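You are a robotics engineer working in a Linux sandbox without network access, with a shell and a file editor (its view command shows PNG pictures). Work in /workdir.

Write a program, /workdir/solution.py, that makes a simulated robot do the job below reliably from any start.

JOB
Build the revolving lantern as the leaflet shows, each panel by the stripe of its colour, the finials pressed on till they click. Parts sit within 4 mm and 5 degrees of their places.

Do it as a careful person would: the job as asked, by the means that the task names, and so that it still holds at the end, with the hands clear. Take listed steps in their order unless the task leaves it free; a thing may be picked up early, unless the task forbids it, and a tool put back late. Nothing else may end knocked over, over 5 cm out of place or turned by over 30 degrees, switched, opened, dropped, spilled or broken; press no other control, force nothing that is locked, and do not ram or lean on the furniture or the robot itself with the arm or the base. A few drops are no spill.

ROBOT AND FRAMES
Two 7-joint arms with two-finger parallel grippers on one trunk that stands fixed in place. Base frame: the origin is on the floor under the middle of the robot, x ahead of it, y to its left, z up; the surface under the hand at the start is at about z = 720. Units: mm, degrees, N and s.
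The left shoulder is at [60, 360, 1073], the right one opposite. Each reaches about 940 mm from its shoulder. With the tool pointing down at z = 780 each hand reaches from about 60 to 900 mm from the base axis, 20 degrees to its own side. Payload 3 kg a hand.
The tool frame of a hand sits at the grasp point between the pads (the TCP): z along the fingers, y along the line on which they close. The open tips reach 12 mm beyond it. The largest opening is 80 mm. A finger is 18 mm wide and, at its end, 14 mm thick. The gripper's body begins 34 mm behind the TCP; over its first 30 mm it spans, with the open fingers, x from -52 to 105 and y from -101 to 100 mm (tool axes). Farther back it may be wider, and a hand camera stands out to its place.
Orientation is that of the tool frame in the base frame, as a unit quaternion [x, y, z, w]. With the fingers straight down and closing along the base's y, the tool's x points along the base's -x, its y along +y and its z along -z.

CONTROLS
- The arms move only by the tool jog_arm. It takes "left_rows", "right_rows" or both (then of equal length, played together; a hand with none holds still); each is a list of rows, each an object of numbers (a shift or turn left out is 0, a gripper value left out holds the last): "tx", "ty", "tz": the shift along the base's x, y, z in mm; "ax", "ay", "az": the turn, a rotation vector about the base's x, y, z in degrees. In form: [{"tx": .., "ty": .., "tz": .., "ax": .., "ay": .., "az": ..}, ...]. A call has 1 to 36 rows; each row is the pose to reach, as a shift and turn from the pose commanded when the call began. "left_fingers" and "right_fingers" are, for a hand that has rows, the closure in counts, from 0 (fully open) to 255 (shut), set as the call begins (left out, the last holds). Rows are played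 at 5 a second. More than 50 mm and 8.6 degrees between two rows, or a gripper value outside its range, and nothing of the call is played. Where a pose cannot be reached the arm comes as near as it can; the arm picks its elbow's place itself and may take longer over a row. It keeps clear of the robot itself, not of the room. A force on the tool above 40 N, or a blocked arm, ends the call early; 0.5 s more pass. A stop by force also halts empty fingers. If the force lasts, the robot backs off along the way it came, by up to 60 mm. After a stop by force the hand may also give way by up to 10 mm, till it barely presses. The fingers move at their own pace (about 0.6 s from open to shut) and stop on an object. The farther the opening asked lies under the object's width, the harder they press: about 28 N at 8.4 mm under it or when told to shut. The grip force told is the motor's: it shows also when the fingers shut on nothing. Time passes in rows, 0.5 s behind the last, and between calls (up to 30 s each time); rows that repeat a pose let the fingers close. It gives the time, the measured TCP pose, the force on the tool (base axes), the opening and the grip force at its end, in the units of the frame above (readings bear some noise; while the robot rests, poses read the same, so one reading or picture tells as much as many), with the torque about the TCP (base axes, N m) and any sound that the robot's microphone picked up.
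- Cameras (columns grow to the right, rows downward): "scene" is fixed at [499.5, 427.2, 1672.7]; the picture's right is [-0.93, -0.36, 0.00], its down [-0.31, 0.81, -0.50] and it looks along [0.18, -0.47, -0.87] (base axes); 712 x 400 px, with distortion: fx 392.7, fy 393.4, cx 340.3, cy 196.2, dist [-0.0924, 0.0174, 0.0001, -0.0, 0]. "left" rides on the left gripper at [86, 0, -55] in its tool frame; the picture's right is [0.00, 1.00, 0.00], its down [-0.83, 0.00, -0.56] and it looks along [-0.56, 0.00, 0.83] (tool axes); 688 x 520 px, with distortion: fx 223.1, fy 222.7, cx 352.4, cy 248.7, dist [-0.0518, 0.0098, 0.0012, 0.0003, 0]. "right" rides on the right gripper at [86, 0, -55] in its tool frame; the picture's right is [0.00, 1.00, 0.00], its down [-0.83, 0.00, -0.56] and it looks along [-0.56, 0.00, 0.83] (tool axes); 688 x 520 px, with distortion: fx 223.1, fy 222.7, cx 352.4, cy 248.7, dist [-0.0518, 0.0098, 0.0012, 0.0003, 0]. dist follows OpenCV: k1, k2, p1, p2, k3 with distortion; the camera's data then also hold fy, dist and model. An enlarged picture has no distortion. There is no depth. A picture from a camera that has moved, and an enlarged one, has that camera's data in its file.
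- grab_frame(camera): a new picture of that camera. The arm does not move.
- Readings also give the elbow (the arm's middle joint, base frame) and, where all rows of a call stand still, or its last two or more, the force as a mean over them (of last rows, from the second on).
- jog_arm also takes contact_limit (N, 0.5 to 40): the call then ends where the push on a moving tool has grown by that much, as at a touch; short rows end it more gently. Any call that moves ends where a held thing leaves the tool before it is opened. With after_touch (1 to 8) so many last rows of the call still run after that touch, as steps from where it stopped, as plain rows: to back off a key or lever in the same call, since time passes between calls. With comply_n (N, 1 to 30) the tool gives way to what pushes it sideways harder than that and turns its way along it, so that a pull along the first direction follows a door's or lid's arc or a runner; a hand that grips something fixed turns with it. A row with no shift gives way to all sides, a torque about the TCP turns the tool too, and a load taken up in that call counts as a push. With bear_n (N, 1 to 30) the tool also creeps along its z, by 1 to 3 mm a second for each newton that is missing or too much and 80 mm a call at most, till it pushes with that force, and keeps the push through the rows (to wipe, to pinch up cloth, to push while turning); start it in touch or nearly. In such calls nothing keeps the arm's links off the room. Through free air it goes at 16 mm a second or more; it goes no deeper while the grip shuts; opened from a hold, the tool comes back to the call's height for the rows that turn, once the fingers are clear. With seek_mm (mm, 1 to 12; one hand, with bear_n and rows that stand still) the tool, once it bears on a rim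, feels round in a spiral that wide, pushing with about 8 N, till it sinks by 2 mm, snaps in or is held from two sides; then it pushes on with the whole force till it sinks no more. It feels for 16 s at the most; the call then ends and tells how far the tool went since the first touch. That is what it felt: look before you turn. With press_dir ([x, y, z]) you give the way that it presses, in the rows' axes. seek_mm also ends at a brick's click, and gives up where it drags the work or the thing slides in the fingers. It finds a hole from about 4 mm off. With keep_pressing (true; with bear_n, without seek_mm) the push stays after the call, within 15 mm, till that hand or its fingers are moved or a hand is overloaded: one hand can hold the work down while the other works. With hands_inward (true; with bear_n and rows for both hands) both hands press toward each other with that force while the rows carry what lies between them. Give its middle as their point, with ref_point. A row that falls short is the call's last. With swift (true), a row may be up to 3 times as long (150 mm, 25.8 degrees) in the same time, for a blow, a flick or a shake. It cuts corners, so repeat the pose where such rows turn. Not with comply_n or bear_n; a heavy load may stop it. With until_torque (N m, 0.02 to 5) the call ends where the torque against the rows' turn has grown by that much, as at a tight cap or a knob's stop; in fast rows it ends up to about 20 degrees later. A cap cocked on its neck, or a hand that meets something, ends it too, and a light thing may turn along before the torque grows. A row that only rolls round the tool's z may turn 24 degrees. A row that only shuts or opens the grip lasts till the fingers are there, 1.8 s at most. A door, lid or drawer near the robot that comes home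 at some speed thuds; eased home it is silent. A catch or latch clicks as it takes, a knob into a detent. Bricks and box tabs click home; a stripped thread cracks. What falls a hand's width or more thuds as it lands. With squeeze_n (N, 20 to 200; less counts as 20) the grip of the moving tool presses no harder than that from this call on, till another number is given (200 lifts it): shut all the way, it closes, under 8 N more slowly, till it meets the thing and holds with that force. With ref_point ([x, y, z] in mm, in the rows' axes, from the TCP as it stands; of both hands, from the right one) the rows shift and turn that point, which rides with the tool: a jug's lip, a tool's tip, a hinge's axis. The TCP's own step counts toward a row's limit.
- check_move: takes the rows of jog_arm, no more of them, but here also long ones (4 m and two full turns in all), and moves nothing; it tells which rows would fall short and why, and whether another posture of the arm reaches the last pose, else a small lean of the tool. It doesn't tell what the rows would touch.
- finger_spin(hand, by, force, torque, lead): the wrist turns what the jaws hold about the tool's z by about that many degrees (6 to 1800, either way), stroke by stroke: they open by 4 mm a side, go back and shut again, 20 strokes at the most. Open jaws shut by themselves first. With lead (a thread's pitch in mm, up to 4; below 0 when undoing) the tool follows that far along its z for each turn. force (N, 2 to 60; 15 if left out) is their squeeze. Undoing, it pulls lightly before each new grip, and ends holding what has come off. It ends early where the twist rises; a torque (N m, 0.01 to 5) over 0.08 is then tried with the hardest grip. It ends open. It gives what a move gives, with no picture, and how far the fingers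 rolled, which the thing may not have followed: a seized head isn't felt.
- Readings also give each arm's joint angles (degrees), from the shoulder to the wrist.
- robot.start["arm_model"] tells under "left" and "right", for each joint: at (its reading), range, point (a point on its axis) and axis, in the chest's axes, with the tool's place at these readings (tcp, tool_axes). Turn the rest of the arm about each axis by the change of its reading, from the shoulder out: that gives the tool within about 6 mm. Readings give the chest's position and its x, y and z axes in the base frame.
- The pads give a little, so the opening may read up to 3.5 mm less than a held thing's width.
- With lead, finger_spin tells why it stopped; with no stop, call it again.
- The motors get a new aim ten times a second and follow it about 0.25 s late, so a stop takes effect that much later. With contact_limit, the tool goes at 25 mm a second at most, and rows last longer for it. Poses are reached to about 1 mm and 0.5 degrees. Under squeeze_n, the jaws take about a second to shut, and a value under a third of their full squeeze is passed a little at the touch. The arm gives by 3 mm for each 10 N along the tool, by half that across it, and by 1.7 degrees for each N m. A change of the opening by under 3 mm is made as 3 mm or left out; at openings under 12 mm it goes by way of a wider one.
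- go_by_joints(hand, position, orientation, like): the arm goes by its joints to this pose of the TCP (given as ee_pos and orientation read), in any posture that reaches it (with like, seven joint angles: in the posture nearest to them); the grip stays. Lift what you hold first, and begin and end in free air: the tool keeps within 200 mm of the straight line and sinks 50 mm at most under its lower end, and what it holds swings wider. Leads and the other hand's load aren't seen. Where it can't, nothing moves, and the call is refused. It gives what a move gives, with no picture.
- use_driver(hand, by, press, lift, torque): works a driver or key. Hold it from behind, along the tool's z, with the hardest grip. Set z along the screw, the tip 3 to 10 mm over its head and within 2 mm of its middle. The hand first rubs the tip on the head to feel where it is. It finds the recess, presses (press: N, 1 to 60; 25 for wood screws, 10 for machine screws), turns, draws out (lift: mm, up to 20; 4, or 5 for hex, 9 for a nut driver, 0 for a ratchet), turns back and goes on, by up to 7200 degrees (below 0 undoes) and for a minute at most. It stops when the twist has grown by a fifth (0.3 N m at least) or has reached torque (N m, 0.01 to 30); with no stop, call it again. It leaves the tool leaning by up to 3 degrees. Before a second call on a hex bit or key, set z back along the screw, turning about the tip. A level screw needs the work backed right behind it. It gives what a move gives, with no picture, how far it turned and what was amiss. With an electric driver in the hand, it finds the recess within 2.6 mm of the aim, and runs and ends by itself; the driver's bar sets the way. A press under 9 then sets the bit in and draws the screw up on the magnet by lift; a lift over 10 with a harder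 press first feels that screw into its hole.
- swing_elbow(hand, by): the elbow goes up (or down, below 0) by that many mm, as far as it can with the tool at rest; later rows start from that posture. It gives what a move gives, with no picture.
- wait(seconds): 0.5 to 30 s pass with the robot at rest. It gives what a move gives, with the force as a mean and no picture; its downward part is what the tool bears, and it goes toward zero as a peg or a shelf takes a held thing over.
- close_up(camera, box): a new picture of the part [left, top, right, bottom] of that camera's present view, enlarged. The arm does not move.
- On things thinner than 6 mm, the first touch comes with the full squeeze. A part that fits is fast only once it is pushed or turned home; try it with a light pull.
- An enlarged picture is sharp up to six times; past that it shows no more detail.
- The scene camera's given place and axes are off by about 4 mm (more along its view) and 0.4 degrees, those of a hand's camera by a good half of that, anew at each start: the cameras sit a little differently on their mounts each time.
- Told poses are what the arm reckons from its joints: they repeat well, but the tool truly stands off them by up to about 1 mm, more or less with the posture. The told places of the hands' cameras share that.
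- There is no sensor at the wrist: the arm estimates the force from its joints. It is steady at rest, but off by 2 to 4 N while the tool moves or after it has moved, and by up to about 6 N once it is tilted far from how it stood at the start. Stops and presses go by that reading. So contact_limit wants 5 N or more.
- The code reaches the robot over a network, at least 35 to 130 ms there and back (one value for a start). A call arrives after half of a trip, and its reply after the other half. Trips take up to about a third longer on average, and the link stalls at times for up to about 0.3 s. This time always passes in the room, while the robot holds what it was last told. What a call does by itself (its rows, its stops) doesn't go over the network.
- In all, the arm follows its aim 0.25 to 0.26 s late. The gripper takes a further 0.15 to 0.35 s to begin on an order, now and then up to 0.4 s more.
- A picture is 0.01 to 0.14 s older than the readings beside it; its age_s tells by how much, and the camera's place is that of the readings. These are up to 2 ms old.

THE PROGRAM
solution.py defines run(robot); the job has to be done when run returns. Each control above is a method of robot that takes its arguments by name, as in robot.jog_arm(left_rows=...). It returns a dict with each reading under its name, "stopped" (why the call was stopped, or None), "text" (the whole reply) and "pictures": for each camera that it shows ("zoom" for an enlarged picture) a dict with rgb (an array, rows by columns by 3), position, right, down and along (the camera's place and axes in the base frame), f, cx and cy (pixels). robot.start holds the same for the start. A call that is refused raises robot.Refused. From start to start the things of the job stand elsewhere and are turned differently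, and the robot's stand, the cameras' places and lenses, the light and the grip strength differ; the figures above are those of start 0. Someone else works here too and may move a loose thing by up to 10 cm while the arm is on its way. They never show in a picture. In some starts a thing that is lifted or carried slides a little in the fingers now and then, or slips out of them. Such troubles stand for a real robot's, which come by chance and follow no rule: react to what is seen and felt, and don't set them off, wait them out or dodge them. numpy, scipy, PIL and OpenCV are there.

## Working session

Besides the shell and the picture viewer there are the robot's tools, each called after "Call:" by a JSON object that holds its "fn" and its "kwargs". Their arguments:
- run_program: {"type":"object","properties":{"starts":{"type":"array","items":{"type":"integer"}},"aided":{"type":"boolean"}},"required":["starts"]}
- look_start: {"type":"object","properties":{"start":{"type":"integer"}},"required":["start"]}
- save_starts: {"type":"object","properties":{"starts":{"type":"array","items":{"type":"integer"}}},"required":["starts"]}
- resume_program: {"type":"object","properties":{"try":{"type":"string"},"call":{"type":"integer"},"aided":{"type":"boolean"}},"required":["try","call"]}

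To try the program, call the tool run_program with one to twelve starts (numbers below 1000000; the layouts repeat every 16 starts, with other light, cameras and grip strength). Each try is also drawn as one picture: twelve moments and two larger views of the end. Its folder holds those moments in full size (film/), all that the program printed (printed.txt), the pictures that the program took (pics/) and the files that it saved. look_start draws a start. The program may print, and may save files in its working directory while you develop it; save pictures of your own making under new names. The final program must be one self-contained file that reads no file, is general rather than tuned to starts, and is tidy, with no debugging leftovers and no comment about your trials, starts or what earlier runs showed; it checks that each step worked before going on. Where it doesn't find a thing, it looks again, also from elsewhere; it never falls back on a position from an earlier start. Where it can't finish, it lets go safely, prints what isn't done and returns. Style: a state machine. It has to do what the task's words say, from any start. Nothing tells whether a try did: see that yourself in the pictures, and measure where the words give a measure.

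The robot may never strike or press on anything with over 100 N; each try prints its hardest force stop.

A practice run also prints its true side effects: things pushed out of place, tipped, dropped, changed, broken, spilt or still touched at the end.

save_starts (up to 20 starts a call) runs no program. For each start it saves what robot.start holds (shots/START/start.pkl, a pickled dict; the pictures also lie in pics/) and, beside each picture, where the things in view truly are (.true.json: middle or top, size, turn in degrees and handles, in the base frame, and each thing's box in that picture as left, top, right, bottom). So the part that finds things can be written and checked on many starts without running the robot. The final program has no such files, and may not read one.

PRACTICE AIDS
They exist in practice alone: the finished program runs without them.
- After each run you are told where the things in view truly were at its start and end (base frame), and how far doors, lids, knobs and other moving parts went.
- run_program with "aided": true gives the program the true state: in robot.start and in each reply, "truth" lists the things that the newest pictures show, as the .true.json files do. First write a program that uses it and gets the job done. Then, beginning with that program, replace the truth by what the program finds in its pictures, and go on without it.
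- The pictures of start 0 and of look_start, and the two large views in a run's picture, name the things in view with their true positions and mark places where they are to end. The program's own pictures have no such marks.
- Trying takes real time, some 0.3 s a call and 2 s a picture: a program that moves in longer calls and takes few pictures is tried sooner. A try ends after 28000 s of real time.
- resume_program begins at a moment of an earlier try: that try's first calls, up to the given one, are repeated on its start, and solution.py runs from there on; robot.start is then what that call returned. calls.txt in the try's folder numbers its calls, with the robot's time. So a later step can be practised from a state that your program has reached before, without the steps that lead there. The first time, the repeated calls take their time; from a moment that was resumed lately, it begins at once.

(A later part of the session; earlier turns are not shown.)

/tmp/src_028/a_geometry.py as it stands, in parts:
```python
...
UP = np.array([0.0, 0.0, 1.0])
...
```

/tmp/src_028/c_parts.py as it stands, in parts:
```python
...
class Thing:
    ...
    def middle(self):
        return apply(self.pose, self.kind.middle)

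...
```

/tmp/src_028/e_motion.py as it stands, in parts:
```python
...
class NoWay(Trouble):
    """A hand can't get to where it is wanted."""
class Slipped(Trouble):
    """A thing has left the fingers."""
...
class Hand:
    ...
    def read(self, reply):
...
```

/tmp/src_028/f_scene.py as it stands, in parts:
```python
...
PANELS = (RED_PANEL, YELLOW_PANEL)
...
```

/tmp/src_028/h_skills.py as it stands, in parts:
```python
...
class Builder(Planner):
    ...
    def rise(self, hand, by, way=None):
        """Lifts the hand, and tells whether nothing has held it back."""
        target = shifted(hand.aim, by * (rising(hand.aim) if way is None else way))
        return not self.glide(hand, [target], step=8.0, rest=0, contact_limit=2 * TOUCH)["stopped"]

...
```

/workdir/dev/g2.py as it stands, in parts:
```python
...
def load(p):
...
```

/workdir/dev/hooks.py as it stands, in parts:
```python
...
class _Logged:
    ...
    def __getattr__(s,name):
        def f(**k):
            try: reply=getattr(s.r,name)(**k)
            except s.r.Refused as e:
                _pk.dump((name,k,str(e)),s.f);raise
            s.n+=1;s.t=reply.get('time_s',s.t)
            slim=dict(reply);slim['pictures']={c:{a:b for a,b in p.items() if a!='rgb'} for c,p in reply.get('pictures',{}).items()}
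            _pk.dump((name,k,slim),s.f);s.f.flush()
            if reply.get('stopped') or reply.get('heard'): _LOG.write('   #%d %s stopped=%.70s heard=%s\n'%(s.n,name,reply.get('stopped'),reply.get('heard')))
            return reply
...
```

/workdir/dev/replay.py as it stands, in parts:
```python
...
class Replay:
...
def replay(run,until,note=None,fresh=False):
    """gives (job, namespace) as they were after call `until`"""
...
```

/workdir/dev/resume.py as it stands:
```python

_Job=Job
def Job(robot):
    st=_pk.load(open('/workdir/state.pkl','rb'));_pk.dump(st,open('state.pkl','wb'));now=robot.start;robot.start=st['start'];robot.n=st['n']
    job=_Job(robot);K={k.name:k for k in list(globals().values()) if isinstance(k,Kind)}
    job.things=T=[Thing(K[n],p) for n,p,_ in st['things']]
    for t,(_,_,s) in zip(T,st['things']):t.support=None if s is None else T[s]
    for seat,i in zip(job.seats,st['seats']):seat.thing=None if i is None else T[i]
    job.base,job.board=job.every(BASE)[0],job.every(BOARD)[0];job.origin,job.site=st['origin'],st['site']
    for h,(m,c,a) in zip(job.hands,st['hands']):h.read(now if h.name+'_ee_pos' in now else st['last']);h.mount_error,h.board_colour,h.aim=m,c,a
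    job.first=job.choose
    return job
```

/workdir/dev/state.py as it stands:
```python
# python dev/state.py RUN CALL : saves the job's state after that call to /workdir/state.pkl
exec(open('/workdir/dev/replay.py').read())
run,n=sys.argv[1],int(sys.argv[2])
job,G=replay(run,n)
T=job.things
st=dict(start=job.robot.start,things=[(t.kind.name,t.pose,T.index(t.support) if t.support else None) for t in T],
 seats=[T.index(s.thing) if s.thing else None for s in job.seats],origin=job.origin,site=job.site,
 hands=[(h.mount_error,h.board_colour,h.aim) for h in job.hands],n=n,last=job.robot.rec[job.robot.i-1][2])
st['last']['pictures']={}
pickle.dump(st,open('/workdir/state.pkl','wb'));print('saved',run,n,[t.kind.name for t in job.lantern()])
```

View /workdir/runs/028_start76/film.png

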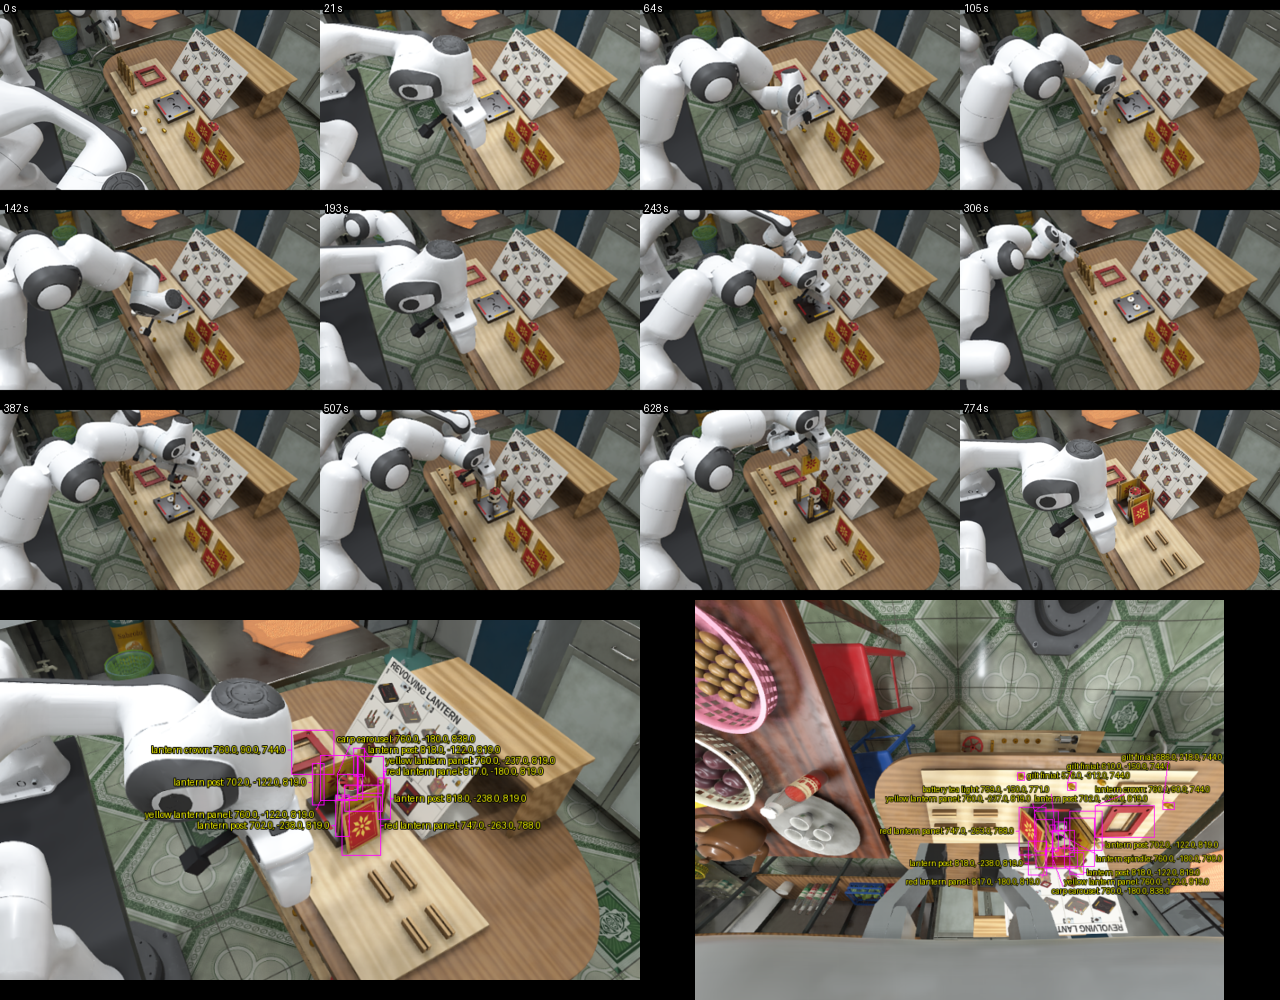

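```bash
cd /workdir; ls runs/028_start76/ov | tail -5; cat dev/replay.py; cat dev/off.py; grep -h "found\|DROP\|RECOV" runs/027_start*/log.txt | cut -c1-200
```

```text
403_gauge.jpg
406_confirm.jpg
421_found.jpg
439_found.jpg
448_found.jpg
import os;os.environ['OMP_NUM_THREADS']=os.environ['OPENBLAS_NUM_THREADS']='1'
import pickle,glob,sys,time,json,cv2,numpy as np
np.set_printoptions(suppress=True,precision=1,linewidth=200)
class Stop(BaseException):pass
def records(run):
    f=open(f'/workdir/runs/{run}/replies.pkl','rb');out=[]
    try:
        while True:out.append(pickle.load(f))
    except EOFError:return out
class Replay:
    class Refused(Exception):pass
    def __init__(s,run,until):
        s.run=run;r=records(run);s.start=r[0];s.rec=r[1:];s.i=0;s.n=0;s.until=until;s.t=0;s.files=sorted(glob.glob(f'/workdir/runs/{run}/pics/*_zoom.png'),key=lambda f:int(f.split('/')[-1].split('_')[0]))
        k=sum(x[0]=='close_up' and not isinstance(x[2],str) for x in s.rec);s.files=s.files[len(s.files)-k:]
    def __getattr__(s,name):
        def f(**k):
            if s.n>=s.until or s.i>=len(s.rec):raise Stop()
            nm,kk,reply=s.rec[s.i];s.i+=1
            if nm!=name:print('diverged at',s.n,nm,name);raise Stop()
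            if isinstance(reply,str):raise s.Refused(reply)
            s.n+=1
            if name=='close_up':reply['pictures']['zoom']['rgb']=cv2.imread(s.files.pop(0))[...,::-1].copy()
            return reply
        return f
def replay(run,until,note=None,fresh=False):
    """gives (job, namespace) as they were after call `until`"""
    src=open(f'/workdir/runs/{run}/solution.py').read();src=src[:src.index('import pickle as _pk')]
    if fresh:src=''.join(open(f).read() for f in sorted(glob.glob('/workdir/src/*.py')))
    G={};exec(compile(src,'sol','exec'),G);G['print']=lambda *a:None
    if note:G['Scene'].note=note
    full=open(f'/workdir/runs/{run}/solution.py').read()
    if '\nKINDS=' in full:exec(full[full.index('\nKINDS='):],G)
    sp=f'/workdir/runs/{run}/state.pkl'
    if os.path.exists(sp):
        G['_pk']=pickle;exec(open('/workdir/dev/resume.py').read().replace('/workdir/state.pkl',sp).replace("_pk.dump(st,open('state.pkl','wb'))","pass"),G)
    job=G['Job'](Replay(run,until))
    try:job.run()
    except Stop:pass
    return job,G
import os;os.environ['OMP_NUM_THREADS']=os.environ['OPENBLAS_NUM_THREADS']='1'
import pickle,json,glob,sys,time
exec(compile(''.join(open(f).read() for f in sorted(glob.glob('/workdir/src/*.py'))),'all','exec'))
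np.set_printoptions(suppress=True,precision=1,linewidth=200)
def truth(s):
    T={}
    for f in glob.glob(f'/workdir/shots/{s%16}/pics/*.true.json'):
        for t in json.load(open(f))['things']: T[(t['name'],tuple(t['centre']))]=t
    return list(T.values())
class Fake:
    class Refused(Exception): pass
    def __init__(s,start): s.start=start
def load(run):
    st,D=pickle.load(open(f'/workdir/runs/{run}/D.pkl','rb'));S=Scene(Fake(st));V=[]
    for d in D:
        for h in S.hands:h.read(d['state'])
        h=S.left if d['hand']=='left' else S.right
        V.append(View(d['pic'],h,h.gripper(h.pose)+S.other(h).solids()))
    return S,V
def overlay(view,things,solids,crop=None,size=None):
    im=view.rgb.copy();k=1;o=np.zeros(2)
    if crop is not None:
        px=view.project(crop.skin())[0];c=(px.min(0)+px.max(0))/2;half=max((px.max(0)-px.min(0)).max()*.65,20);k=size/2/half;o=c-half
        im=cv2.warpAffine(im,np.array([[k,0,-o[0]*k],[0,k,-o[1]*k]]),(size,size),flags=cv2.INTER_CUBIC)
    for t in things:
        if t.kind.edges is None:continue
        tr=Trace(view,t,solids,1.0)
        if not tr.count:continue
        off,cl=tr.match(1.0);g=cl*np.exp(-.5*off**2/(.35**2+tr.grain**2))
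        for p,q in zip((view.project(tr.points)[0]-o)*k,g): cv2.circle(im,(int(p[0]*16),int(p[1]*16)),18,(0,255,0) if q>.4 else (0,80,255),-1,cv2.LINE_AA,4)
    return im
def sheet(ims,out,cols):
    h=max(i.shape[0] for i in ims);w=max(i.shape[1] for i in ims);W=np.zeros((h*((len(ims)+cols-1)//cols),w*cols,3),np.uint8)
    for k,i in enumerate(ims): W[k//cols*h:k//cols*h+i.shape[0],k%cols*w:k%cols*w+i.shape[1]]=i
    cv2.imwrite(out,W[...,::-1])
#38 PRINT Trouble: DROP 1 at [ -42. -225.  135.].
#49 found yellow panel [ -41.7 -228.    58.6] tilt 3 q 0.71
#65 PRINT RECOVERED
#40 PRINT Trouble: DROP 1 at [ -27. -186.  203.].
#51 found yellow panel [  -6.2 -173.    51.4] tilt 28 q 0.83
#37 PRINT Trouble: DROP 1 at [ -1. -98. 219.].
#47 found yellow panel [-13.6 -63.3  29.8] tilt 90 q 0.71
#37 PRINT Trouble: DROP 1 at [ -32. -211.  107.].
#48 found yellow panel [   0.5 -212.5   53.5] tilt 26 q 0.80
#36 PRINT Trouble: DROP 1 at [ -18. -187.  140.].
#47 found yellow panel [   7.9 -193.8   56.3] tilt 17 q 0.80
#38 PRINT Trouble: DROP 1 at [ -0.  10. 227.].
#49 found yellow panel [-25.3 -51.   29.8] tilt 90 q 0.75
#38 PRINT Trouble: DROP 1 at [ -18. -167.  192.].
#49 found yellow panel [  -5.1 -133.1    1.2] tilt 90 q 0.79
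#68 found red panel [  23.8 -237.9   58.8] tilt 5 q 0.80
#37 PRINT Trouble: DROP 1 at [   2. -111.  207.].
#47 found yellow panel [-11.3 -84.4  28.8] tilt 101 q 0.76
```

```bash
cd /workdir; python -c "
import cv2,numpy as np,glob
a=cv2.imread('runs/028_start76/ov/421_found.jpg');print(a.shape)
fs=sorted(glob.glob('runs/028_start76/pics/*zoom.png'),key=lambda f:int(f.split('/')[-1].split('_')[0]));print(len(fs),fs[-14:])
ims=[cv2.resize(cv2.imread(f),(600,453),interpolation=cv2.INTER_AREA) for f in fs[-12::2]]
cv2.imwrite('m0.jpg',np.vstack([np.hstack(ims[:3]),np.hstack(ims[3:])]))
"; python - <<'E'
import json,glob
for f in glob.glob('/workdir/shots/0/pics/*scene*.true.json'):
    for t in json.load(open(f))['things']:
        if 'panel' in t['name']:print(t)
E
```

```text
(600, 2400, 3)
163 ['runs/028_start76/pics/474_zoom.png', 'runs/028_start76/pics/475_zoom.png', 'runs/028_start76/pics/477_zoom.png', 'runs/028_start76/pics/478_zoom.png', 'runs/028_start76/pics/480_zoom.png', 'runs/028_start76/pics/481_zoom.png', 'runs/028_start76/pics/483_zoom.png', 'runs/028_start76/pics/484_zoom.png', 'runs/028_start76/pics/486_zoom.png', 'runs/028_start76/pics/487_zoom.png', 'runs/028_start76/pics/489_zoom.png', 'runs/028_start76/pics/490_zoom.png', 'runs/028_start76/pics/492_zoom.png', 'runs/028_start76/pics/493_zoom.png']
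{'name': 'red lantern panel', 'centre': [782.0, -305.0, 791.0], 'size': [104.0, 3.0, 118.0], 'yaw': -90.0, 'tilt': 2, 'foot_top_z': [732.0, 850.0], 'box': [331, 90, 346, 142]}
{'name': 'yellow lantern panel', 'centre': [717.0, -305.0, 791.0], 'size': [104.0, 3.0, 118.0], 'yaw': -90.0, 'tilt': 2, 'foot_top_z': [732.0, 850.0], 'box': [353, 96, 366, 149]}
{'name': 'red lantern panel', 'centre': [717.0, -442.0, 791.0], 'size': [104.0, 3.0, 118.0], 'yaw': -90.0, 'tilt': 2, 'foot_top_z': [732.0, 850.0], 'box': [368, 66, 382, 116]}
{'name': 'yellow lantern panel', 'centre': [782.0, -442.0, 791.0], 'size': [104.0, 3.0, 118.0], 'yaw': -90.0, 'tilt': 2, 'foot_top_z': [732.0, 850.0], 'box': [349, 60, 362, 110]}
```

View /workdir/m0.jpg

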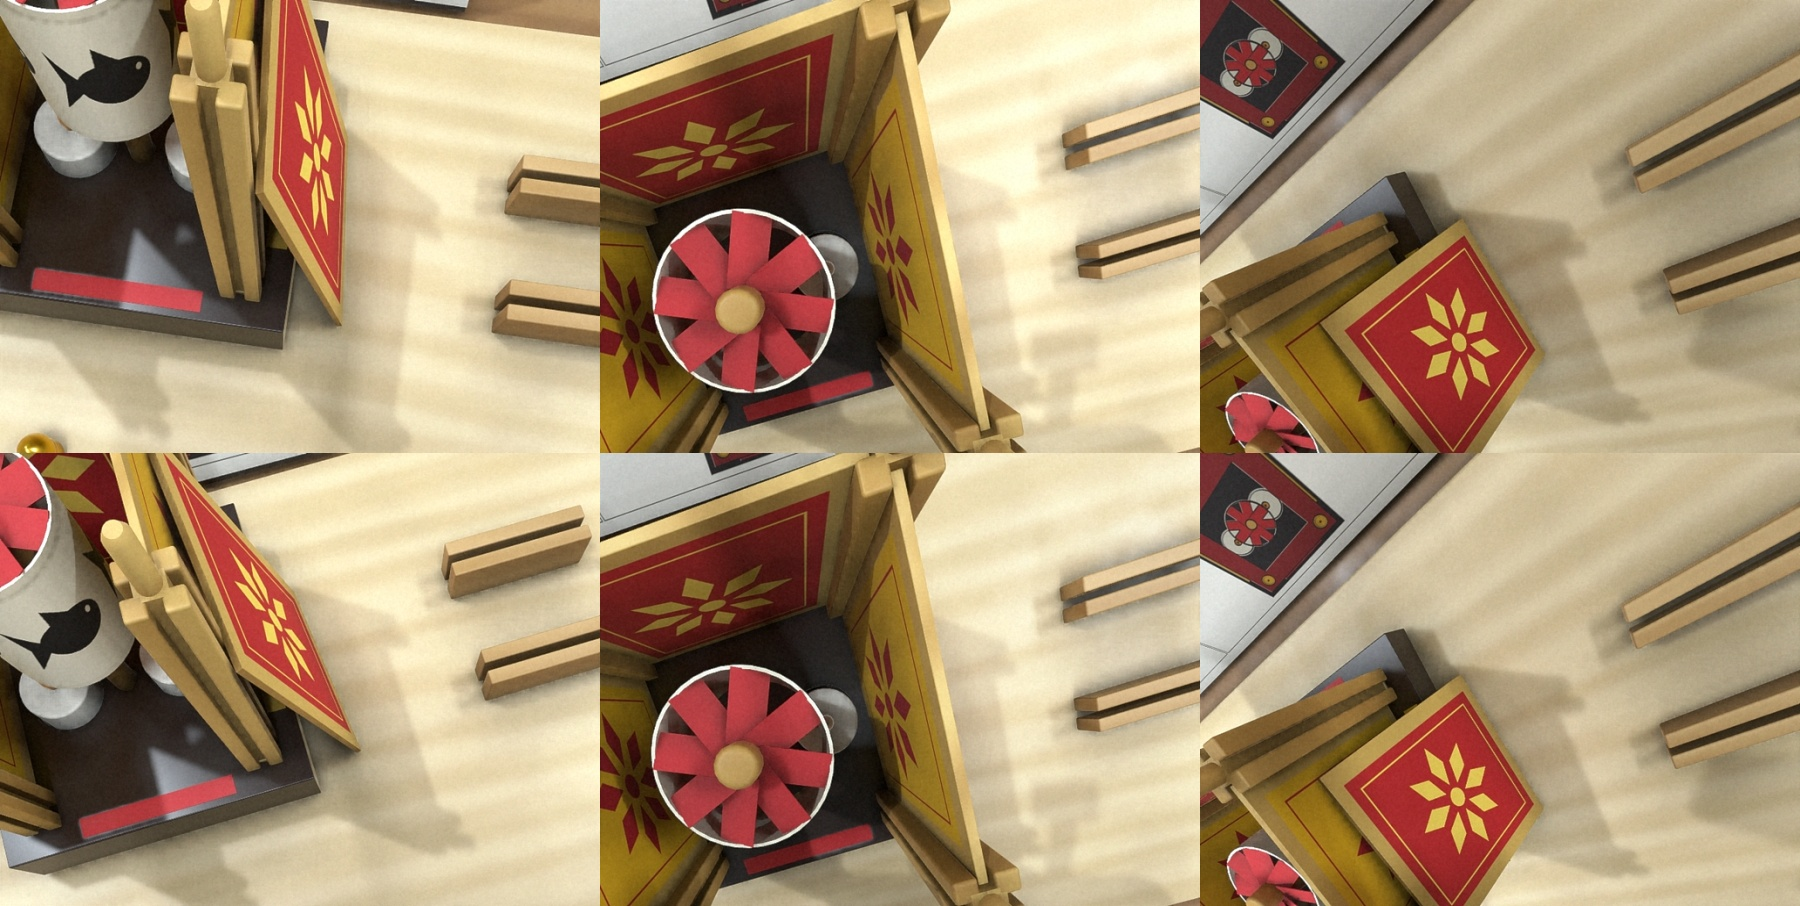

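```bash
cd /workdir; python -c "
import cv2,numpy as np,glob
ims=[]
for s in (72,73,74,75,77,78,79,80,81,82,83,76):
    f=sorted(glob.glob(f'runs/028_start{s}/film/*.png'))[-1];a=cv2.imread(f);ims.append(cv2.resize(a,(640,360)))
print(a.shape)
cv2.imwrite('m0.jpg',np.vstack([np.hstack(ims[i:i+3]) for i in range(0,12,3)]))
"; cat shots/0/pics/*scene*.true.json | python -c "
import json,sys;d=json.load(sys.stdin);print({k:v for k,v in d.items() if k!='things'});print([t['name'] for t in d['things']])"
```

```text
(400, 640, 3)
{'time_s': 0.0}
['lantern post', 'red lantern panel', 'lantern post', 'yellow lantern panel', 'lantern post', 'red lantern panel', 'lantern post', 'yellow lantern panel', 'battery tea light', 'battery tea light', 'lantern spindle', 'carp carousel', 'lantern crown', 'gilt finial', 'gilt finial', 'gilt finial']
```

View /workdir/m0.jpg

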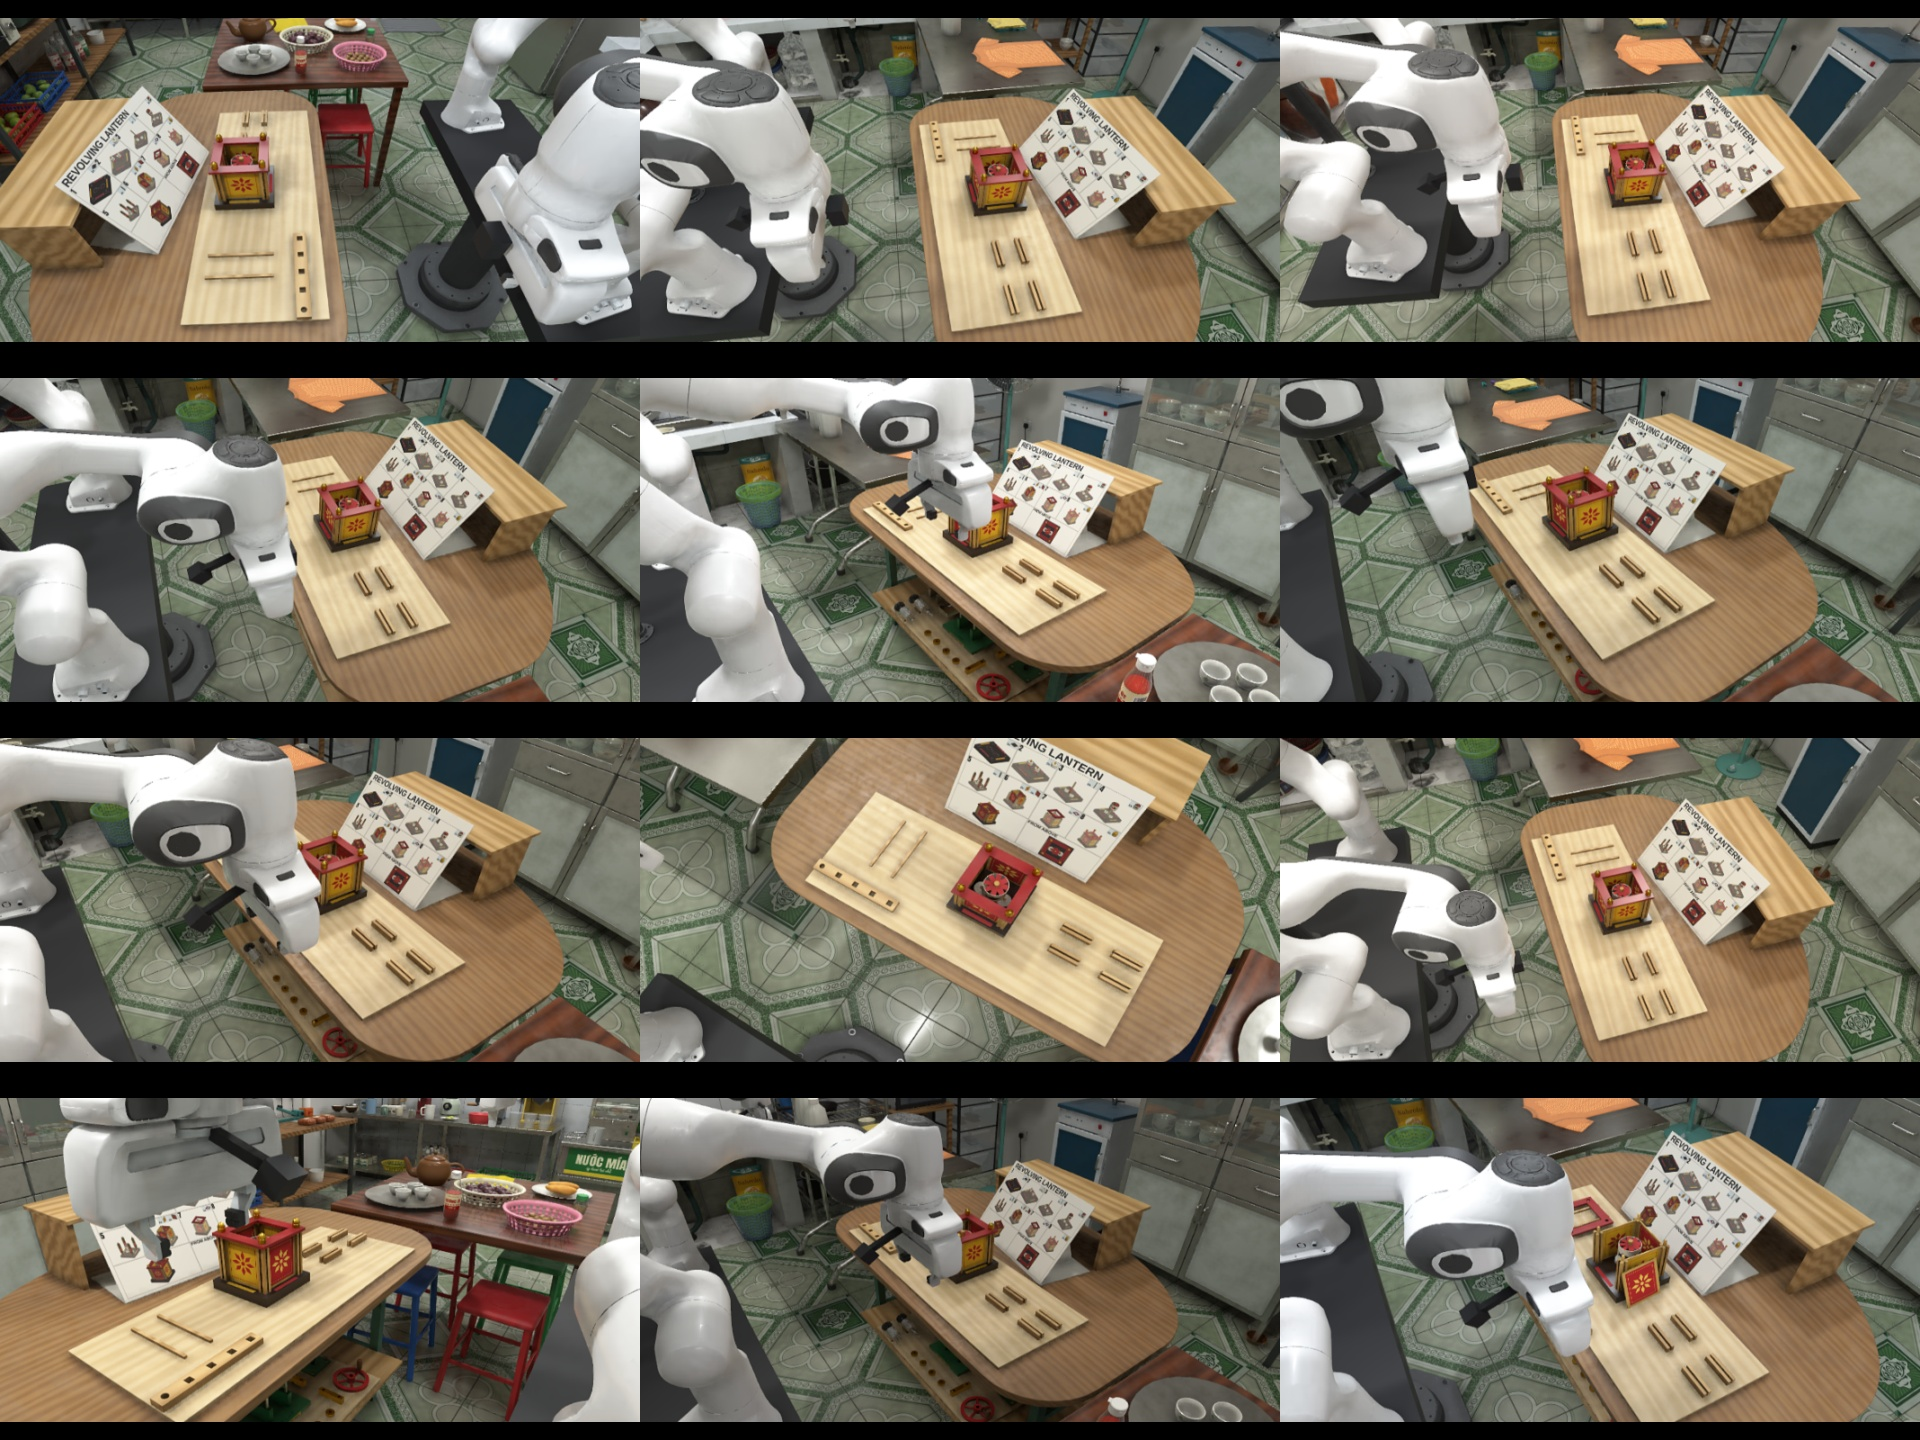

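```bash
cd /workdir; for s in 72 74 76 79; do grep -n "task .* panel" runs/028_start$s/log.txt | head -1 | cut -c1-150; done
cat > dev/pd2.py <<'E'

_Job0=Job
def Job(robot):
    """drops each panel once, 2 to 11 s after its grip"""
    job=_Job0(robot);rng=np.random.default_rng(SEED);job.drop_at=None;job.dropped=[]
    grip,play,loose=job.grip,job.play,job.loose
    def grip2(hand,thing,*a):
        grip(hand,thing,*a)
        if thing.kind in PANELS and thing not in job.dropped and job.seat:job.drop_at=robot.t+rng.uniform(*WINDOW)
    def play2(hand,poses,opening=None,**k):
        holder=next((h for h in job.hands if h.load),None)
        if job.drop_at and holder:
            n=int((job.drop_at-robot.t)/0.2)
            if n<len(poses):
                t=job.drop_at;job.drop_at=None;job.dropped.append(holder.load)
                if n>0:play(hand,poses[:n],opening,**k)
                at=(holder.load.middle()-job.origin[:3,3]).round()
                play(holder,(poses[max(n,0):][:4] if holder is hand else [])or[holder.aim]*3,holder.opening+6);holder.grip_width=200
                if STATS:
                    print('DROP',holder.load.kind.name,at);job.things.remove(holder.load);job.seats.remove(job.seat);job.rise(holder,40,UP);holder.load=None;job.task=None
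                    raise NoWay('dropped')
                raise Slipped('DROP %d at %s'%(len(job.dropped),at))
        return play(hand,poses,opening,**k)
    job.grip,job.play=grip2,play2
    job.seats=[s for s in job.seats if s.step<7];job.push_back=job.finish
    return job
E
cat dev/build.py; grep -n "^ *\(39[0-9]\|40[0-4]\) " runs/028_start76/calls.txt | cut -c1-100 | head -3; head -3 runs/028_start76/calls.txt | cut -c1-150
```

```text
60:#121 task red panel [  22.1 -225.9   58.9] tilt 2 right c5.9 to [ -13.3 -175.9    0.9] tilt 12 z [ -0.3   0.  -10. ] [ 2.1  0.  -9.8] t=246 real=51
127:#293 task red panel [ -42.7 -362.5   59.2] tilt 2 right c4.5 to [58.  -0.3 28.6] tilt 0 z [-0.3  5.  -8.7] [ 0.1  5.  -8.6] t=495 real=968 cpu=84
143:#320 task red panel [ -42.2 -362.8   59. ] tilt 2 right c4.7 to [58.3  0.7 28.6] tilt 0 z [-0.3  3.4 -9.4] [ 0.   3.4 -9.4] t=555 real=1032 cpu=10
155:#335 task red panel [ -44.4 -362.3   57.8] tilt 2 right c8.2 to [17.1 -0.3 28.1] tilt 0 z [-0.3  5.  -8.7] [ 0.1  5.  -8.7] t=587 real=1120 cpu=12
import glob,sys
s=''.join(open(f).read() for f in sorted(glob.glob('/workdir/src/*.py')))
if sys.argv[1]=='dev':
    s="import os;os.environ['OMP_NUM_THREADS']=os.environ['OPENBLAS_NUM_THREADS']='1'\n"+s+open('/workdir/dev/hooks.py').read()+''.join(open(f).read() for f in sys.argv[2:])
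else:
    s=''.join(l for l in s.splitlines(True) if not l.rstrip().endswith('#dev'))
    import re;s=re.sub(r'\n\n\n(    def )',r'\n\n\1',s)
compile(s,'s','exec');open('/workdir/solution.py','w').write(s);print(len(s.splitlines()),'lines')
390:390 676.1 s close_up
391:391 676.2 s close_up
392:392 677.8 s jog_arm
1 0.1 s close_up
2 3.1 s jog_arm
3 5.5 s jog_arm
```

```bash
cd /workdir; mkdir -p states; python - <<'E'
s=open('dev/state.py').read().replace("open('/workdir/state.pkl','wb')","open(f'/workdir/states/{run}_{n}.pkl','wb')");open('dev/state.py','w').write(s)
s=open('dev/resume.py').read().replace("st=_pk.load(open('/workdir/state.pkl','rb'));","st=_state(robot.start);")
s=s.replace("_Job=Job\n","""def _state(now):
    import glob
    sts=[_pk.load(open(f,'rb')) for f in glob.glob('/workdir/states/*.pkl')]
    return min(sts,key=lambda st:abs(st['last']['time_s']-now['time_s'])+sum(np.abs(np.subtract(st['last'].get(k,0),now.get(k,0))).sum() for k in('left_ee_pos','right_ee_pos')))
_Job=Job
""");open('dev/resume.py','w').write(s)
s=open('dev/replay.py').read()
s=s.replace("exec(open('/workdir/dev/resume.py').read().replace('/workdir/state.pkl',sp).replace(","exec(open('/workdir/dev/resume.py').read().replace('/workdir/states/*.pkl',sp).replace(")
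s=s.replace("    job=G['Job'](Replay(run,until))","    if '\\n_Job0=' in full:\n        G['SEED']=int(open(f'/workdir/runs/{run}/seed').read());t=full[full.index('\\n_Job0='):];exec(t[:t.index('\\nSEED=')]+'\\n'+t[t.index('\\nWINDOW='):],G)\n    job=G['Job'](Replay(run,until))")
s=s.replace("            s.n+=1\n","            s.n+=1;s.t=reply.get('time_s',s.t)\n")
open('dev/replay.py','w').write(s)
E
cat >> dev/pd2.py <<'E'
SEED=int(_tm.time())%100000;open('seed','w').write(str(SEED))
WINDOW=2,11
STATS=1
E
(python dev/state.py 028_start76 320 & python dev/state.py 028_start74 293 & wait); python dev/state.py 028_start79 335; for p in "76 320" "74 293" "79 335"; do set -- $p; sed -n "$(($2-4)),$(($2+1))p" runs/028_start$1/calls.txt; done; python dev/build.py dev dev/resume.py dev/pd2.py
```

```text
saved 028_start74 293 ['base', 'tea light', 'tea light', 'spindle', 'carousel', 'post', 'post', 'post', 'post']
saved 028_start76 320 ['base', 'tea light', 'tea light', 'spindle', 'carousel', 'post', 'post', 'post', 'post']
saved 028_start79 335 ['base', 'tea light', 'tea light', 'spindle', 'carousel', 'post', 'post', 'post', 'post']
316 551.9 s jog_arm
317 553.1 s jog_arm
318 555.2 s jog_arm
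319 555.3 s close_up
320 555.4 s close_up
321 560.5 s jog_arm
289 491.4 s jog_arm
290 492.5 s jog_arm
291 494.7 s jog_arm
292 494.8 s close_up
293 494.8 s close_up
294 499.9 s jog_arm
331 583.6 s jog_arm
332 584.7 s jog_arm
333 586.9 s jog_arm
334 587.0 s close_up
335 587.0 s close_up
336 592.6 s jog_arm
2762 lines
```

Call:
{"fn": "resume_program", "kwargs": {"try": "028_start76", "call": 318}}

```text
start 76: the program crashed; ended at 555 s after 0 calls; force stops 0; side effects: none; picture: runs/029_start76/film.png
truly, at the start (base frame, mm): lantern post middle [615.0, 170.0, 811.0], turned -90.0 degrees; red lantern panel middle [782.0, -405.0, 791.0], turned -90.0 degrees; lantern post middle [615.0, 120.0, 811.0], turned -90.0 degrees; yellow lantern panel middle [717.0, -405.0, 791.0], turned -90.0 degrees; lantern post middle [615.0, 70.0, 811.0], turned -90.0 degrees; red lantern panel middle [717.0, -542.0, 791.0], turned -90.0 degrees; lantern post middle [615.0, 20.0, 811.0], turned -90.0 degrees; yellow lantern panel middle [782.0, -542.0, 791.0], turned -90.0 degrees; battery tea light middle [562.0, -120.0, 749.0], turned 178.0 degrees; battery tea light middle [548.0, -239.0, 744.0], turned -28.0 degrees; lantern spindle middle [615.0, 220.0, 791.0], turned -90.0 degrees; carp carousel middle [838.0, -402.0, 766.0], turned -161.0 degrees; lantern crown middle [760.0, 90.0, 744.0], turned -90.0 degrees; gilt finial middle [637.0, -118.0, 741.0], turned -148.0 degrees; gilt finial middle [610.0, -150.0, 744.0], turned -90.0 degrees; gilt finial middle [649.0, -222.0, 741.0], turned 175.0 degrees
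truly, at the end (base frame, mm): lantern post middle [702.0, -122.0, 819.0], turned -90.0 degrees; red lantern panel middle [782.0, -405.0, 791.0], turned -90.0 degrees; lantern post middle [818.0, -238.0, 819.0], turned 178.0 degrees; yellow lantern panel middle [717.0, -405.0, 791.0], turned -90.0 degrees; lantern post middle [818.0, -122.0, 819.0], turned 179.0 degrees; red lantern panel middle [717.0, -542.0, 791.0], turned -90.0 degrees; lantern post middle [702.0, -238.0, 819.0], turned -90.0 degrees; yellow lantern panel middle [782.0, -542.0, 791.0], turned -90.0 degrees; battery tea light middle [759.0, -150.0, 771.0], turned 173.0 degrees; battery tea light middle [759.0, -211.0, 771.0], turned -171.0 degrees; lantern spindle middle [760.0, -180.0, 798.0], turned -56.0 degrees; carp carousel middle [760.0, -180.0, 838.0], turned -114.0 degrees; lantern crown middle [760.0, 90.0, 744.0], turned -90.0 degrees; gilt finial middle [576.0, -312.0, 744.0], turned -106.0 degrees; gilt finial middle [610.0, -150.0, 744.0], turned -90.0 degrees; gilt finial middle [686.0, 218.0, 744.0], turned 32.0 degrees
Traceback (most recent call last):
  File "solution.py", line 2717, in run
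    job=Job(_Logged(robot));job.run();_LOG.write('end t=%.0f real=%.0f cpu=%.0f\n'%(job.robot.t,_tm.time()-_T0,_tm.process_time()));_LOG.close()
  File "solution.py", line 2738, in Job
    job=_Job0(robot);rng=np.random.default_rng(SEED);job.drop_at=None;job.dropped=[]
  File "solution.py", line 2725, in Job
    st=_state(robot.start);_pk.dump(st,open('state.pkl','wb'));now=robot.start;robot.start=st['start'];robot.n=st['n']
  File "solution.py", line 2722, in _state
    return min(sts,key=lambda st:abs(st['last']['time_s']-now['time_s'])+sum(np.abs(np.subtract(st['last'].get(k,0),now.get(k,0))).sum() for k in('left_ee_pos','right_ee_pos')))
  File "solution.py", line 2722, in <lambda>
    return min(sts,key=lambda st:abs(st['last']['time_s']-now['time_s'])+sum(np.abs(np.subtract(st['last'].get(k,0),now.get(k,0))).sum() for k in('left_ee_pos','right_ee_pos')))
                                     ~~~~~~~~~~^^^^^^^^^^
KeyError: 'time_s'
```

```bash
cd /workdir; python - <<'E'
s=open('dev/resume.py').read()
a=s.index("    return min(sts");b=s.index("\n",a)
s=s[:a]+"    return min(sts,key=lambda st:sum(np.abs(h[2][:3,3]-now[k]).sum() for h,k in zip(st['hands'],('left_ee_pos','right_ee_pos'))))"+s[b:]
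open('dev/resume.py','w').write(s)
E
python dev/build.py dev dev/resume.py dev/pd2.py
```

```text
2762 lines
```

Call:
{"fn": "resume_program", "kwargs": {"try": "028_start76", "call": 318}}

```text
start 76: the program ran to its end; ended at 686 s after 81 calls; force stops 0; side effects: none; picture: runs/030_start76/film.png
truly, at the start (base frame, mm): lantern post middle [615.0, 170.0, 811.0], turned -90.0 degrees; red lantern panel middle [782.0, -405.0, 791.0], turned -90.0 degrees; lantern post middle [615.0, 120.0, 811.0], turned -90.0 degrees; yellow lantern panel middle [717.0, -405.0, 791.0], turned -90.0 degrees; lantern post middle [615.0, 70.0, 811.0], turned -90.0 degrees; red lantern panel middle [717.0, -542.0, 791.0], turned -90.0 degrees; lantern post middle [615.0, 20.0, 811.0], turned -90.0 degrees; yellow lantern panel middle [782.0, -542.0, 791.0], turned -90.0 degrees; battery tea light middle [562.0, -120.0, 749.0], turned 178.0 degrees; battery tea light middle [548.0, -239.0, 744.0], turned -28.0 degrees; lantern spindle middle [615.0, 220.0, 791.0], turned -90.0 degrees; carp carousel middle [838.0, -402.0, 766.0], turned -161.0 degrees; lantern crown middle [760.0, 90.0, 744.0], turned -90.0 degrees; gilt finial middle [637.0, -118.0, 741.0], turned -148.0 degrees; gilt finial middle [610.0, -150.0, 744.0], turned -90.0 degrees; gilt finial middle [649.0, -222.0, 741.0], turned 175.0 degrees
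truly, at the end (base frame, mm): lantern post middle [699.0, -122.0, 819.0], turned -90.0 degrees; red lantern panel middle [772.0, -306.0, 752.0], turned 16.0 degrees; lantern post middle [820.0, -237.0, 819.0], turned -180.0 degrees; yellow lantern panel middle [760.0, -122.0, 831.0], turned 1.0 degrees; lantern post middle [821.0, -122.0, 819.0], turned 180.0 degrees; red lantern panel middle [821.0, -179.0, 819.0], turned -91.0 degrees; lantern post middle [702.0, -238.0, 819.0], turned -90.0 degrees; yellow lantern panel middle [760.0, -237.0, 819.0], turned 1.0 degrees; battery tea light middle [759.0, -150.0, 771.0], turned 173.0 degrees; battery tea light middle [759.0, -211.0, 771.0], turned -171.0 degrees; lantern spindle middle [760.0, -180.0, 798.0], turned -56.0 degrees; carp carousel middle [760.0, -180.0, 838.0], turned -114.0 degrees; lantern crown middle [760.0, 90.0, 744.0], turned -90.0 degrees; gilt finial middle [576.0, -312.0, 744.0], turned -106.0 degrees; gilt finial middle [610.0, -150.0, 744.0], turned -90.0 degrees; gilt finial middle [686.0, 218.0, 744.0], turned 32.0 degrees
DROP red panel [ 58.  -1. 254.]
Trouble: a red panel has slipped out of the fingers.
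DROP yellow panel [ -0.  59. 254.]
Trouble: a yellow panel has slipped out of the fingers.
DROP yellow panel [  1. -57. 254.]
Trouble: a yellow panel has slipped out of the fingers.
DROP red panel [  20. -211.  232.]
Trouble: a red panel has slipped out of the fingers.
The lantern is built.
```

Call:
{"fn": "resume_program", "kwargs": {"try": "028_start76", "call": 318}}

```text
start 76: the program ran to its end; ended at 1042 s after 288 calls; force stops 0; side effects: none; picture: runs/031_start76/film.png
truly, at the start (base frame, mm): lantern post middle [615.0, 170.0, 811.0], turned -90.0 degrees; red lantern panel middle [782.0, -405.0, 791.0], turned -90.0 degrees; lantern post middle [615.0, 120.0, 811.0], turned -90.0 degrees; yellow lantern panel middle [717.0, -405.0, 791.0], turned -90.0 degrees; lantern post middle [615.0, 70.0, 811.0], turned -90.0 degrees; red lantern panel middle [717.0, -542.0, 791.0], turned -90.0 degrees; lantern post middle [615.0, 20.0, 811.0], turned -90.0 degrees; yellow lantern panel middle [782.0, -542.0, 791.0], turned -90.0 degrees; battery tea light middle [562.0, -120.0, 749.0], turned 178.0 degrees; battery tea light middle [548.0, -239.0, 744.0], turned -28.0 degrees; lantern spindle middle [615.0, 220.0, 791.0], turned -90.0 degrees; carp carousel middle [838.0, -402.0, 766.0], turned -161.0 degrees; lantern crown middle [760.0, 90.0, 744.0], turned -90.0 degrees; gilt finial middle [637.0, -118.0, 741.0], turned -148.0 degrees; gilt finial middle [610.0, -150.0, 744.0], turned -90.0 degrees; gilt finial middle [649.0, -222.0, 741.0], turned 175.0 degrees
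truly, at the end (base frame, mm): lantern post middle [713.0, -125.0, 819.0], turned -88.0 degrees; red lantern panel middle [802.0, -405.0, 791.0], turned -89.0 degrees; lantern post middle [831.0, -238.0, 819.0], turned -179.0 degrees; yellow lantern panel middle [768.0, -406.0, 796.0], turned -89.0 degrees; lantern post middle [828.0, -122.0, 819.0], turned -179.0 degrees; red lantern panel middle [830.0, -180.0, 819.0], turned -88.0 degrees; lantern post middle [715.0, -241.0, 819.0], turned -89.0 degrees; yellow lantern panel middle [773.0, -239.0, 819.0], turned 1.0 degrees; battery tea light middle [770.0, -151.0, 771.0], turned 174.0 degrees; battery tea light middle [772.0, -213.0, 771.0], turned -169.0 degrees; lantern spindle middle [772.0, -181.0, 798.0], turned -55.0 degrees; carp carousel middle [772.0, -181.0, 838.0], turned -113.0 degrees; lantern crown middle [765.0, 88.0, 744.0], turned -89.0 degrees; gilt finial middle [591.0, -318.0, 744.0], turned -105.0 degrees; gilt finial middle [621.0, -155.0, 744.0], turned -89.0 degrees; gilt finial middle [689.0, 215.0, 744.0], turned 34.0 degrees
DROP red panel [ 58.   0. 254.]
Trouble: a red panel has slipped out of the fingers.
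DROP yellow panel [ -40. -225.  133.]
Trouble: a yellow panel has slipped out of the fingers.
DROP yellow panel [  0. -58. 253.]
Trouble: a yellow panel has slipped out of the fingers.
Trouble: the fingers didn't close on a red panel.
Trouble: the fingers didn't close on a red panel.
Trouble: the fingers didn't close on a red panel.
Trouble: the fingers didn't close on a red panel.
Trouble: the fingers didn't close on a red panel.
Trouble: the fingers didn't close on a red panel.
Trouble: the fingers didn't close on a red panel.
Trouble: the fingers didn't close on a red panel.
Trouble: no red panel can be brought to its place.
Not in place: red panel.
```

Call:
{"fn": "resume_program", "kwargs": {"try": "028_start74", "call": 291}}

```text
start 74: the program ran to its end; ended at 633 s after 87 calls; force stops 0; side effects: none; picture: runs/032_start74/film.png
truly, at the start (base frame, mm): lantern post middle [615.0, 170.0, 811.0], turned -90.0 degrees; red lantern panel middle [782.0, -405.0, 791.0], turned -90.0 degrees; lantern post middle [615.0, 120.0, 811.0], turned -90.0 degrees; yellow lantern panel middle [717.0, -405.0, 791.0], turned -90.0 degrees; lantern post middle [615.0, 70.0, 811.0], turned -90.0 degrees; red lantern panel middle [717.0, -542.0, 791.0], turned -90.0 degrees; lantern post middle [615.0, 20.0, 811.0], turned -90.0 degrees; yellow lantern panel middle [782.0, -542.0, 791.0], turned -90.0 degrees; battery tea light middle [547.0, -294.0, 743.0], turned 32.0 degrees; battery tea light middle [547.0, -460.0, 743.0], turned 32.0 degrees; lantern spindle middle [615.0, 220.0, 791.0], turned -90.0 degrees; carp carousel middle [585.0, -540.0, 766.0], turned -141.0 degrees; lantern crown middle [760.0, 90.0, 744.0], turned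 -90.0 degrees; gilt finial middle [626.0, -98.0, 741.0], turned 173.0 degrees; gilt finial middle [612.0, -168.0, 741.0], turned -135.0 degrees; gilt finial middle [618.0, -214.0, 741.0], turned 146.0 degrees
truly, at the end (base frame, mm): lantern post middle [702.0, -122.0, 819.0], turned 180.0 degrees; red lantern panel middle [702.0, -181.0, 819.0], turned 90.0 degrees; lantern post middle [818.0, -238.0, 819.0], turned -180.0 degrees; yellow lantern panel middle [761.0, -122.0, 819.0], turned 0.0 degrees; lantern post middle [702.0, -238.0, 819.0], turned -90.0 degrees; red lantern panel middle [869.0, -410.0, 733.0], turned -174.0 degrees; lantern post middle [818.0, -122.0, 819.0], turned -180.0 degrees; yellow lantern panel middle [760.0, -238.0, 819.0], turned 1.0 degrees; battery tea light middle [759.0, -211.0, 771.0], turned 27.0 degrees; lantern spindle middle [760.0, -180.0, 798.0], turned -57.0 degrees; carp carousel middle [759.0, -179.0, 838.0], turned -114.0 degrees; lantern crown middle [760.0, 90.0, 744.0], turned -90.0 degrees; gilt finial middle [578.0, -72.0, 744.0], turned -166.0 degrees; gilt finial middle [578.0, -138.0, 744.0], turned -179.0 degrees; gilt finial middle [576.0, -206.0, 744.0], turned 110.0 degrees; gilt finial middle [577.0, -359.0, 744.0], turned -121.0 degrees
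DROP red panel [  35. -188.  242.]
Trouble: a red panel has slipped out of the fingers.
DROP yellow panel [ -1.  57. 253.]
Trouble: a yellow panel has slipped out of the fingers.
DROP yellow panel [  2. -59. 251.]
Trouble: a yellow panel has slipped out of the fingers.
DROP red panel [-58.  -1. 253.]
Trouble: a red panel has slipped out of the fingers.
The lantern is built.
```

Call:
{"fn": "resume_program", "kwargs": {"try": "028_start79", "call": 333}}

```text
start 79: the program ran to its end; ended at 711 s after 79 calls; force stops 0; side effects: none; picture: runs/033_start79/film.png
truly, at the start (base frame, mm): lantern post middle [665.0, 270.0, 811.0], turned -90.0 degrees; red lantern panel middle [832.0, -305.0, 791.0], turned -90.0 degrees; lantern post middle [665.0, 220.0, 811.0], turned -90.0 degrees; yellow lantern panel middle [767.0, -305.0, 791.0], turned -90.0 degrees; lantern post middle [665.0, 170.0, 811.0], turned -90.0 degrees; red lantern panel middle [767.0, -442.0, 791.0], turned -90.0 degrees; lantern post middle [665.0, 120.0, 811.0], turned -90.0 degrees; yellow lantern panel middle [832.0, -442.0, 791.0], turned -90.0 degrees; battery tea light middle [638.0, -217.0, 749.0], turned -88.0 degrees; battery tea light middle [850.0, -533.0, 737.0], turned -2.0 degrees; lantern spindle middle [665.0, 320.0, 791.0], turned -90.0 degrees; carp carousel middle [701.0, -536.0, 754.0], turned 130.0 degrees; lantern crown middle [810.0, 190.0, 744.0], turned -90.0 degrees; gilt finial middle [699.0, 17.0, 741.0], turned -137.0 degrees; gilt finial middle [658.0, -2.0, 741.0], turned 172.0 degrees; gilt finial middle [660.0, -110.0, 744.0], turned -90.0 degrees
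truly, at the end (base frame, mm): lantern post middle [712.0, -21.0, 819.0], turned -91.0 degrees; red lantern panel middle [742.0, -273.0, 750.0], turned -84.0 degrees; lantern post middle [827.0, -138.0, 819.0], turned 180.0 degrees; yellow lantern panel middle [772.0, 39.0, 751.0], turned 71.0 degrees; lantern post middle [828.0, -21.0, 819.0], turned 180.0 degrees; red lantern panel middle [904.0, -123.0, 744.0], turned -70.0 degrees; lantern post middle [711.0, -137.0, 819.0], turned -90.0 degrees; yellow lantern panel middle [769.0, -137.0, 819.0], turned 0.0 degrees; battery tea light middle [768.0, -49.0, 771.0], turned -84.0 degrees; battery tea light middle [769.0, -111.0, 771.0], turned 37.0 degrees; lantern spindle middle [770.0, -79.0, 798.0], turned -78.0 degrees; carp carousel middle [769.0, -79.0, 838.0], turned 167.0 degrees; lantern crown middle [810.0, 190.0, 744.0], turned -90.0 degrees; gilt finial middle [628.0, -349.0, 744.0], turned -109.0 degrees; gilt finial middle [628.0, -80.0, 744.0], turned 156.0 degrees; gilt finial middle [629.0, 62.0, 744.0], turned -87.0 degrees
DROP red panel [ 21. -74. 248.]
Trouble: a red panel has slipped out of the fingers.
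DROP yellow panel [-29. -32. 272.]
Trouble: a yellow panel has slipped out of the fingers.
DROP yellow panel [-41. -58. 252.]
Trouble: a yellow panel has slipped out of the fingers.
DROP red panel [ -18. -115.  181.]
Trouble: a red panel has slipped out of the fingers.
The lantern is built.
```

```bash
cd /workdir; python -c "
import cv2,numpy as np,glob
ims=[]
for r in ('030_start76','031_start76','032_start74','033_start79'):
    f=sorted(glob.glob(f'runs/{r}/film/*.png'))[-1];a=cv2.imread(f);ims.append(cv2.resize(a[60:380,120:600],(900,600),interpolation=cv2.INTER_CUBIC))
cv2.imwrite('m0.jpg',np.vstack([np.hstack(ims[i:i+2]) for i in range(0,4,2)]))
"
```

```text
(no output)
```

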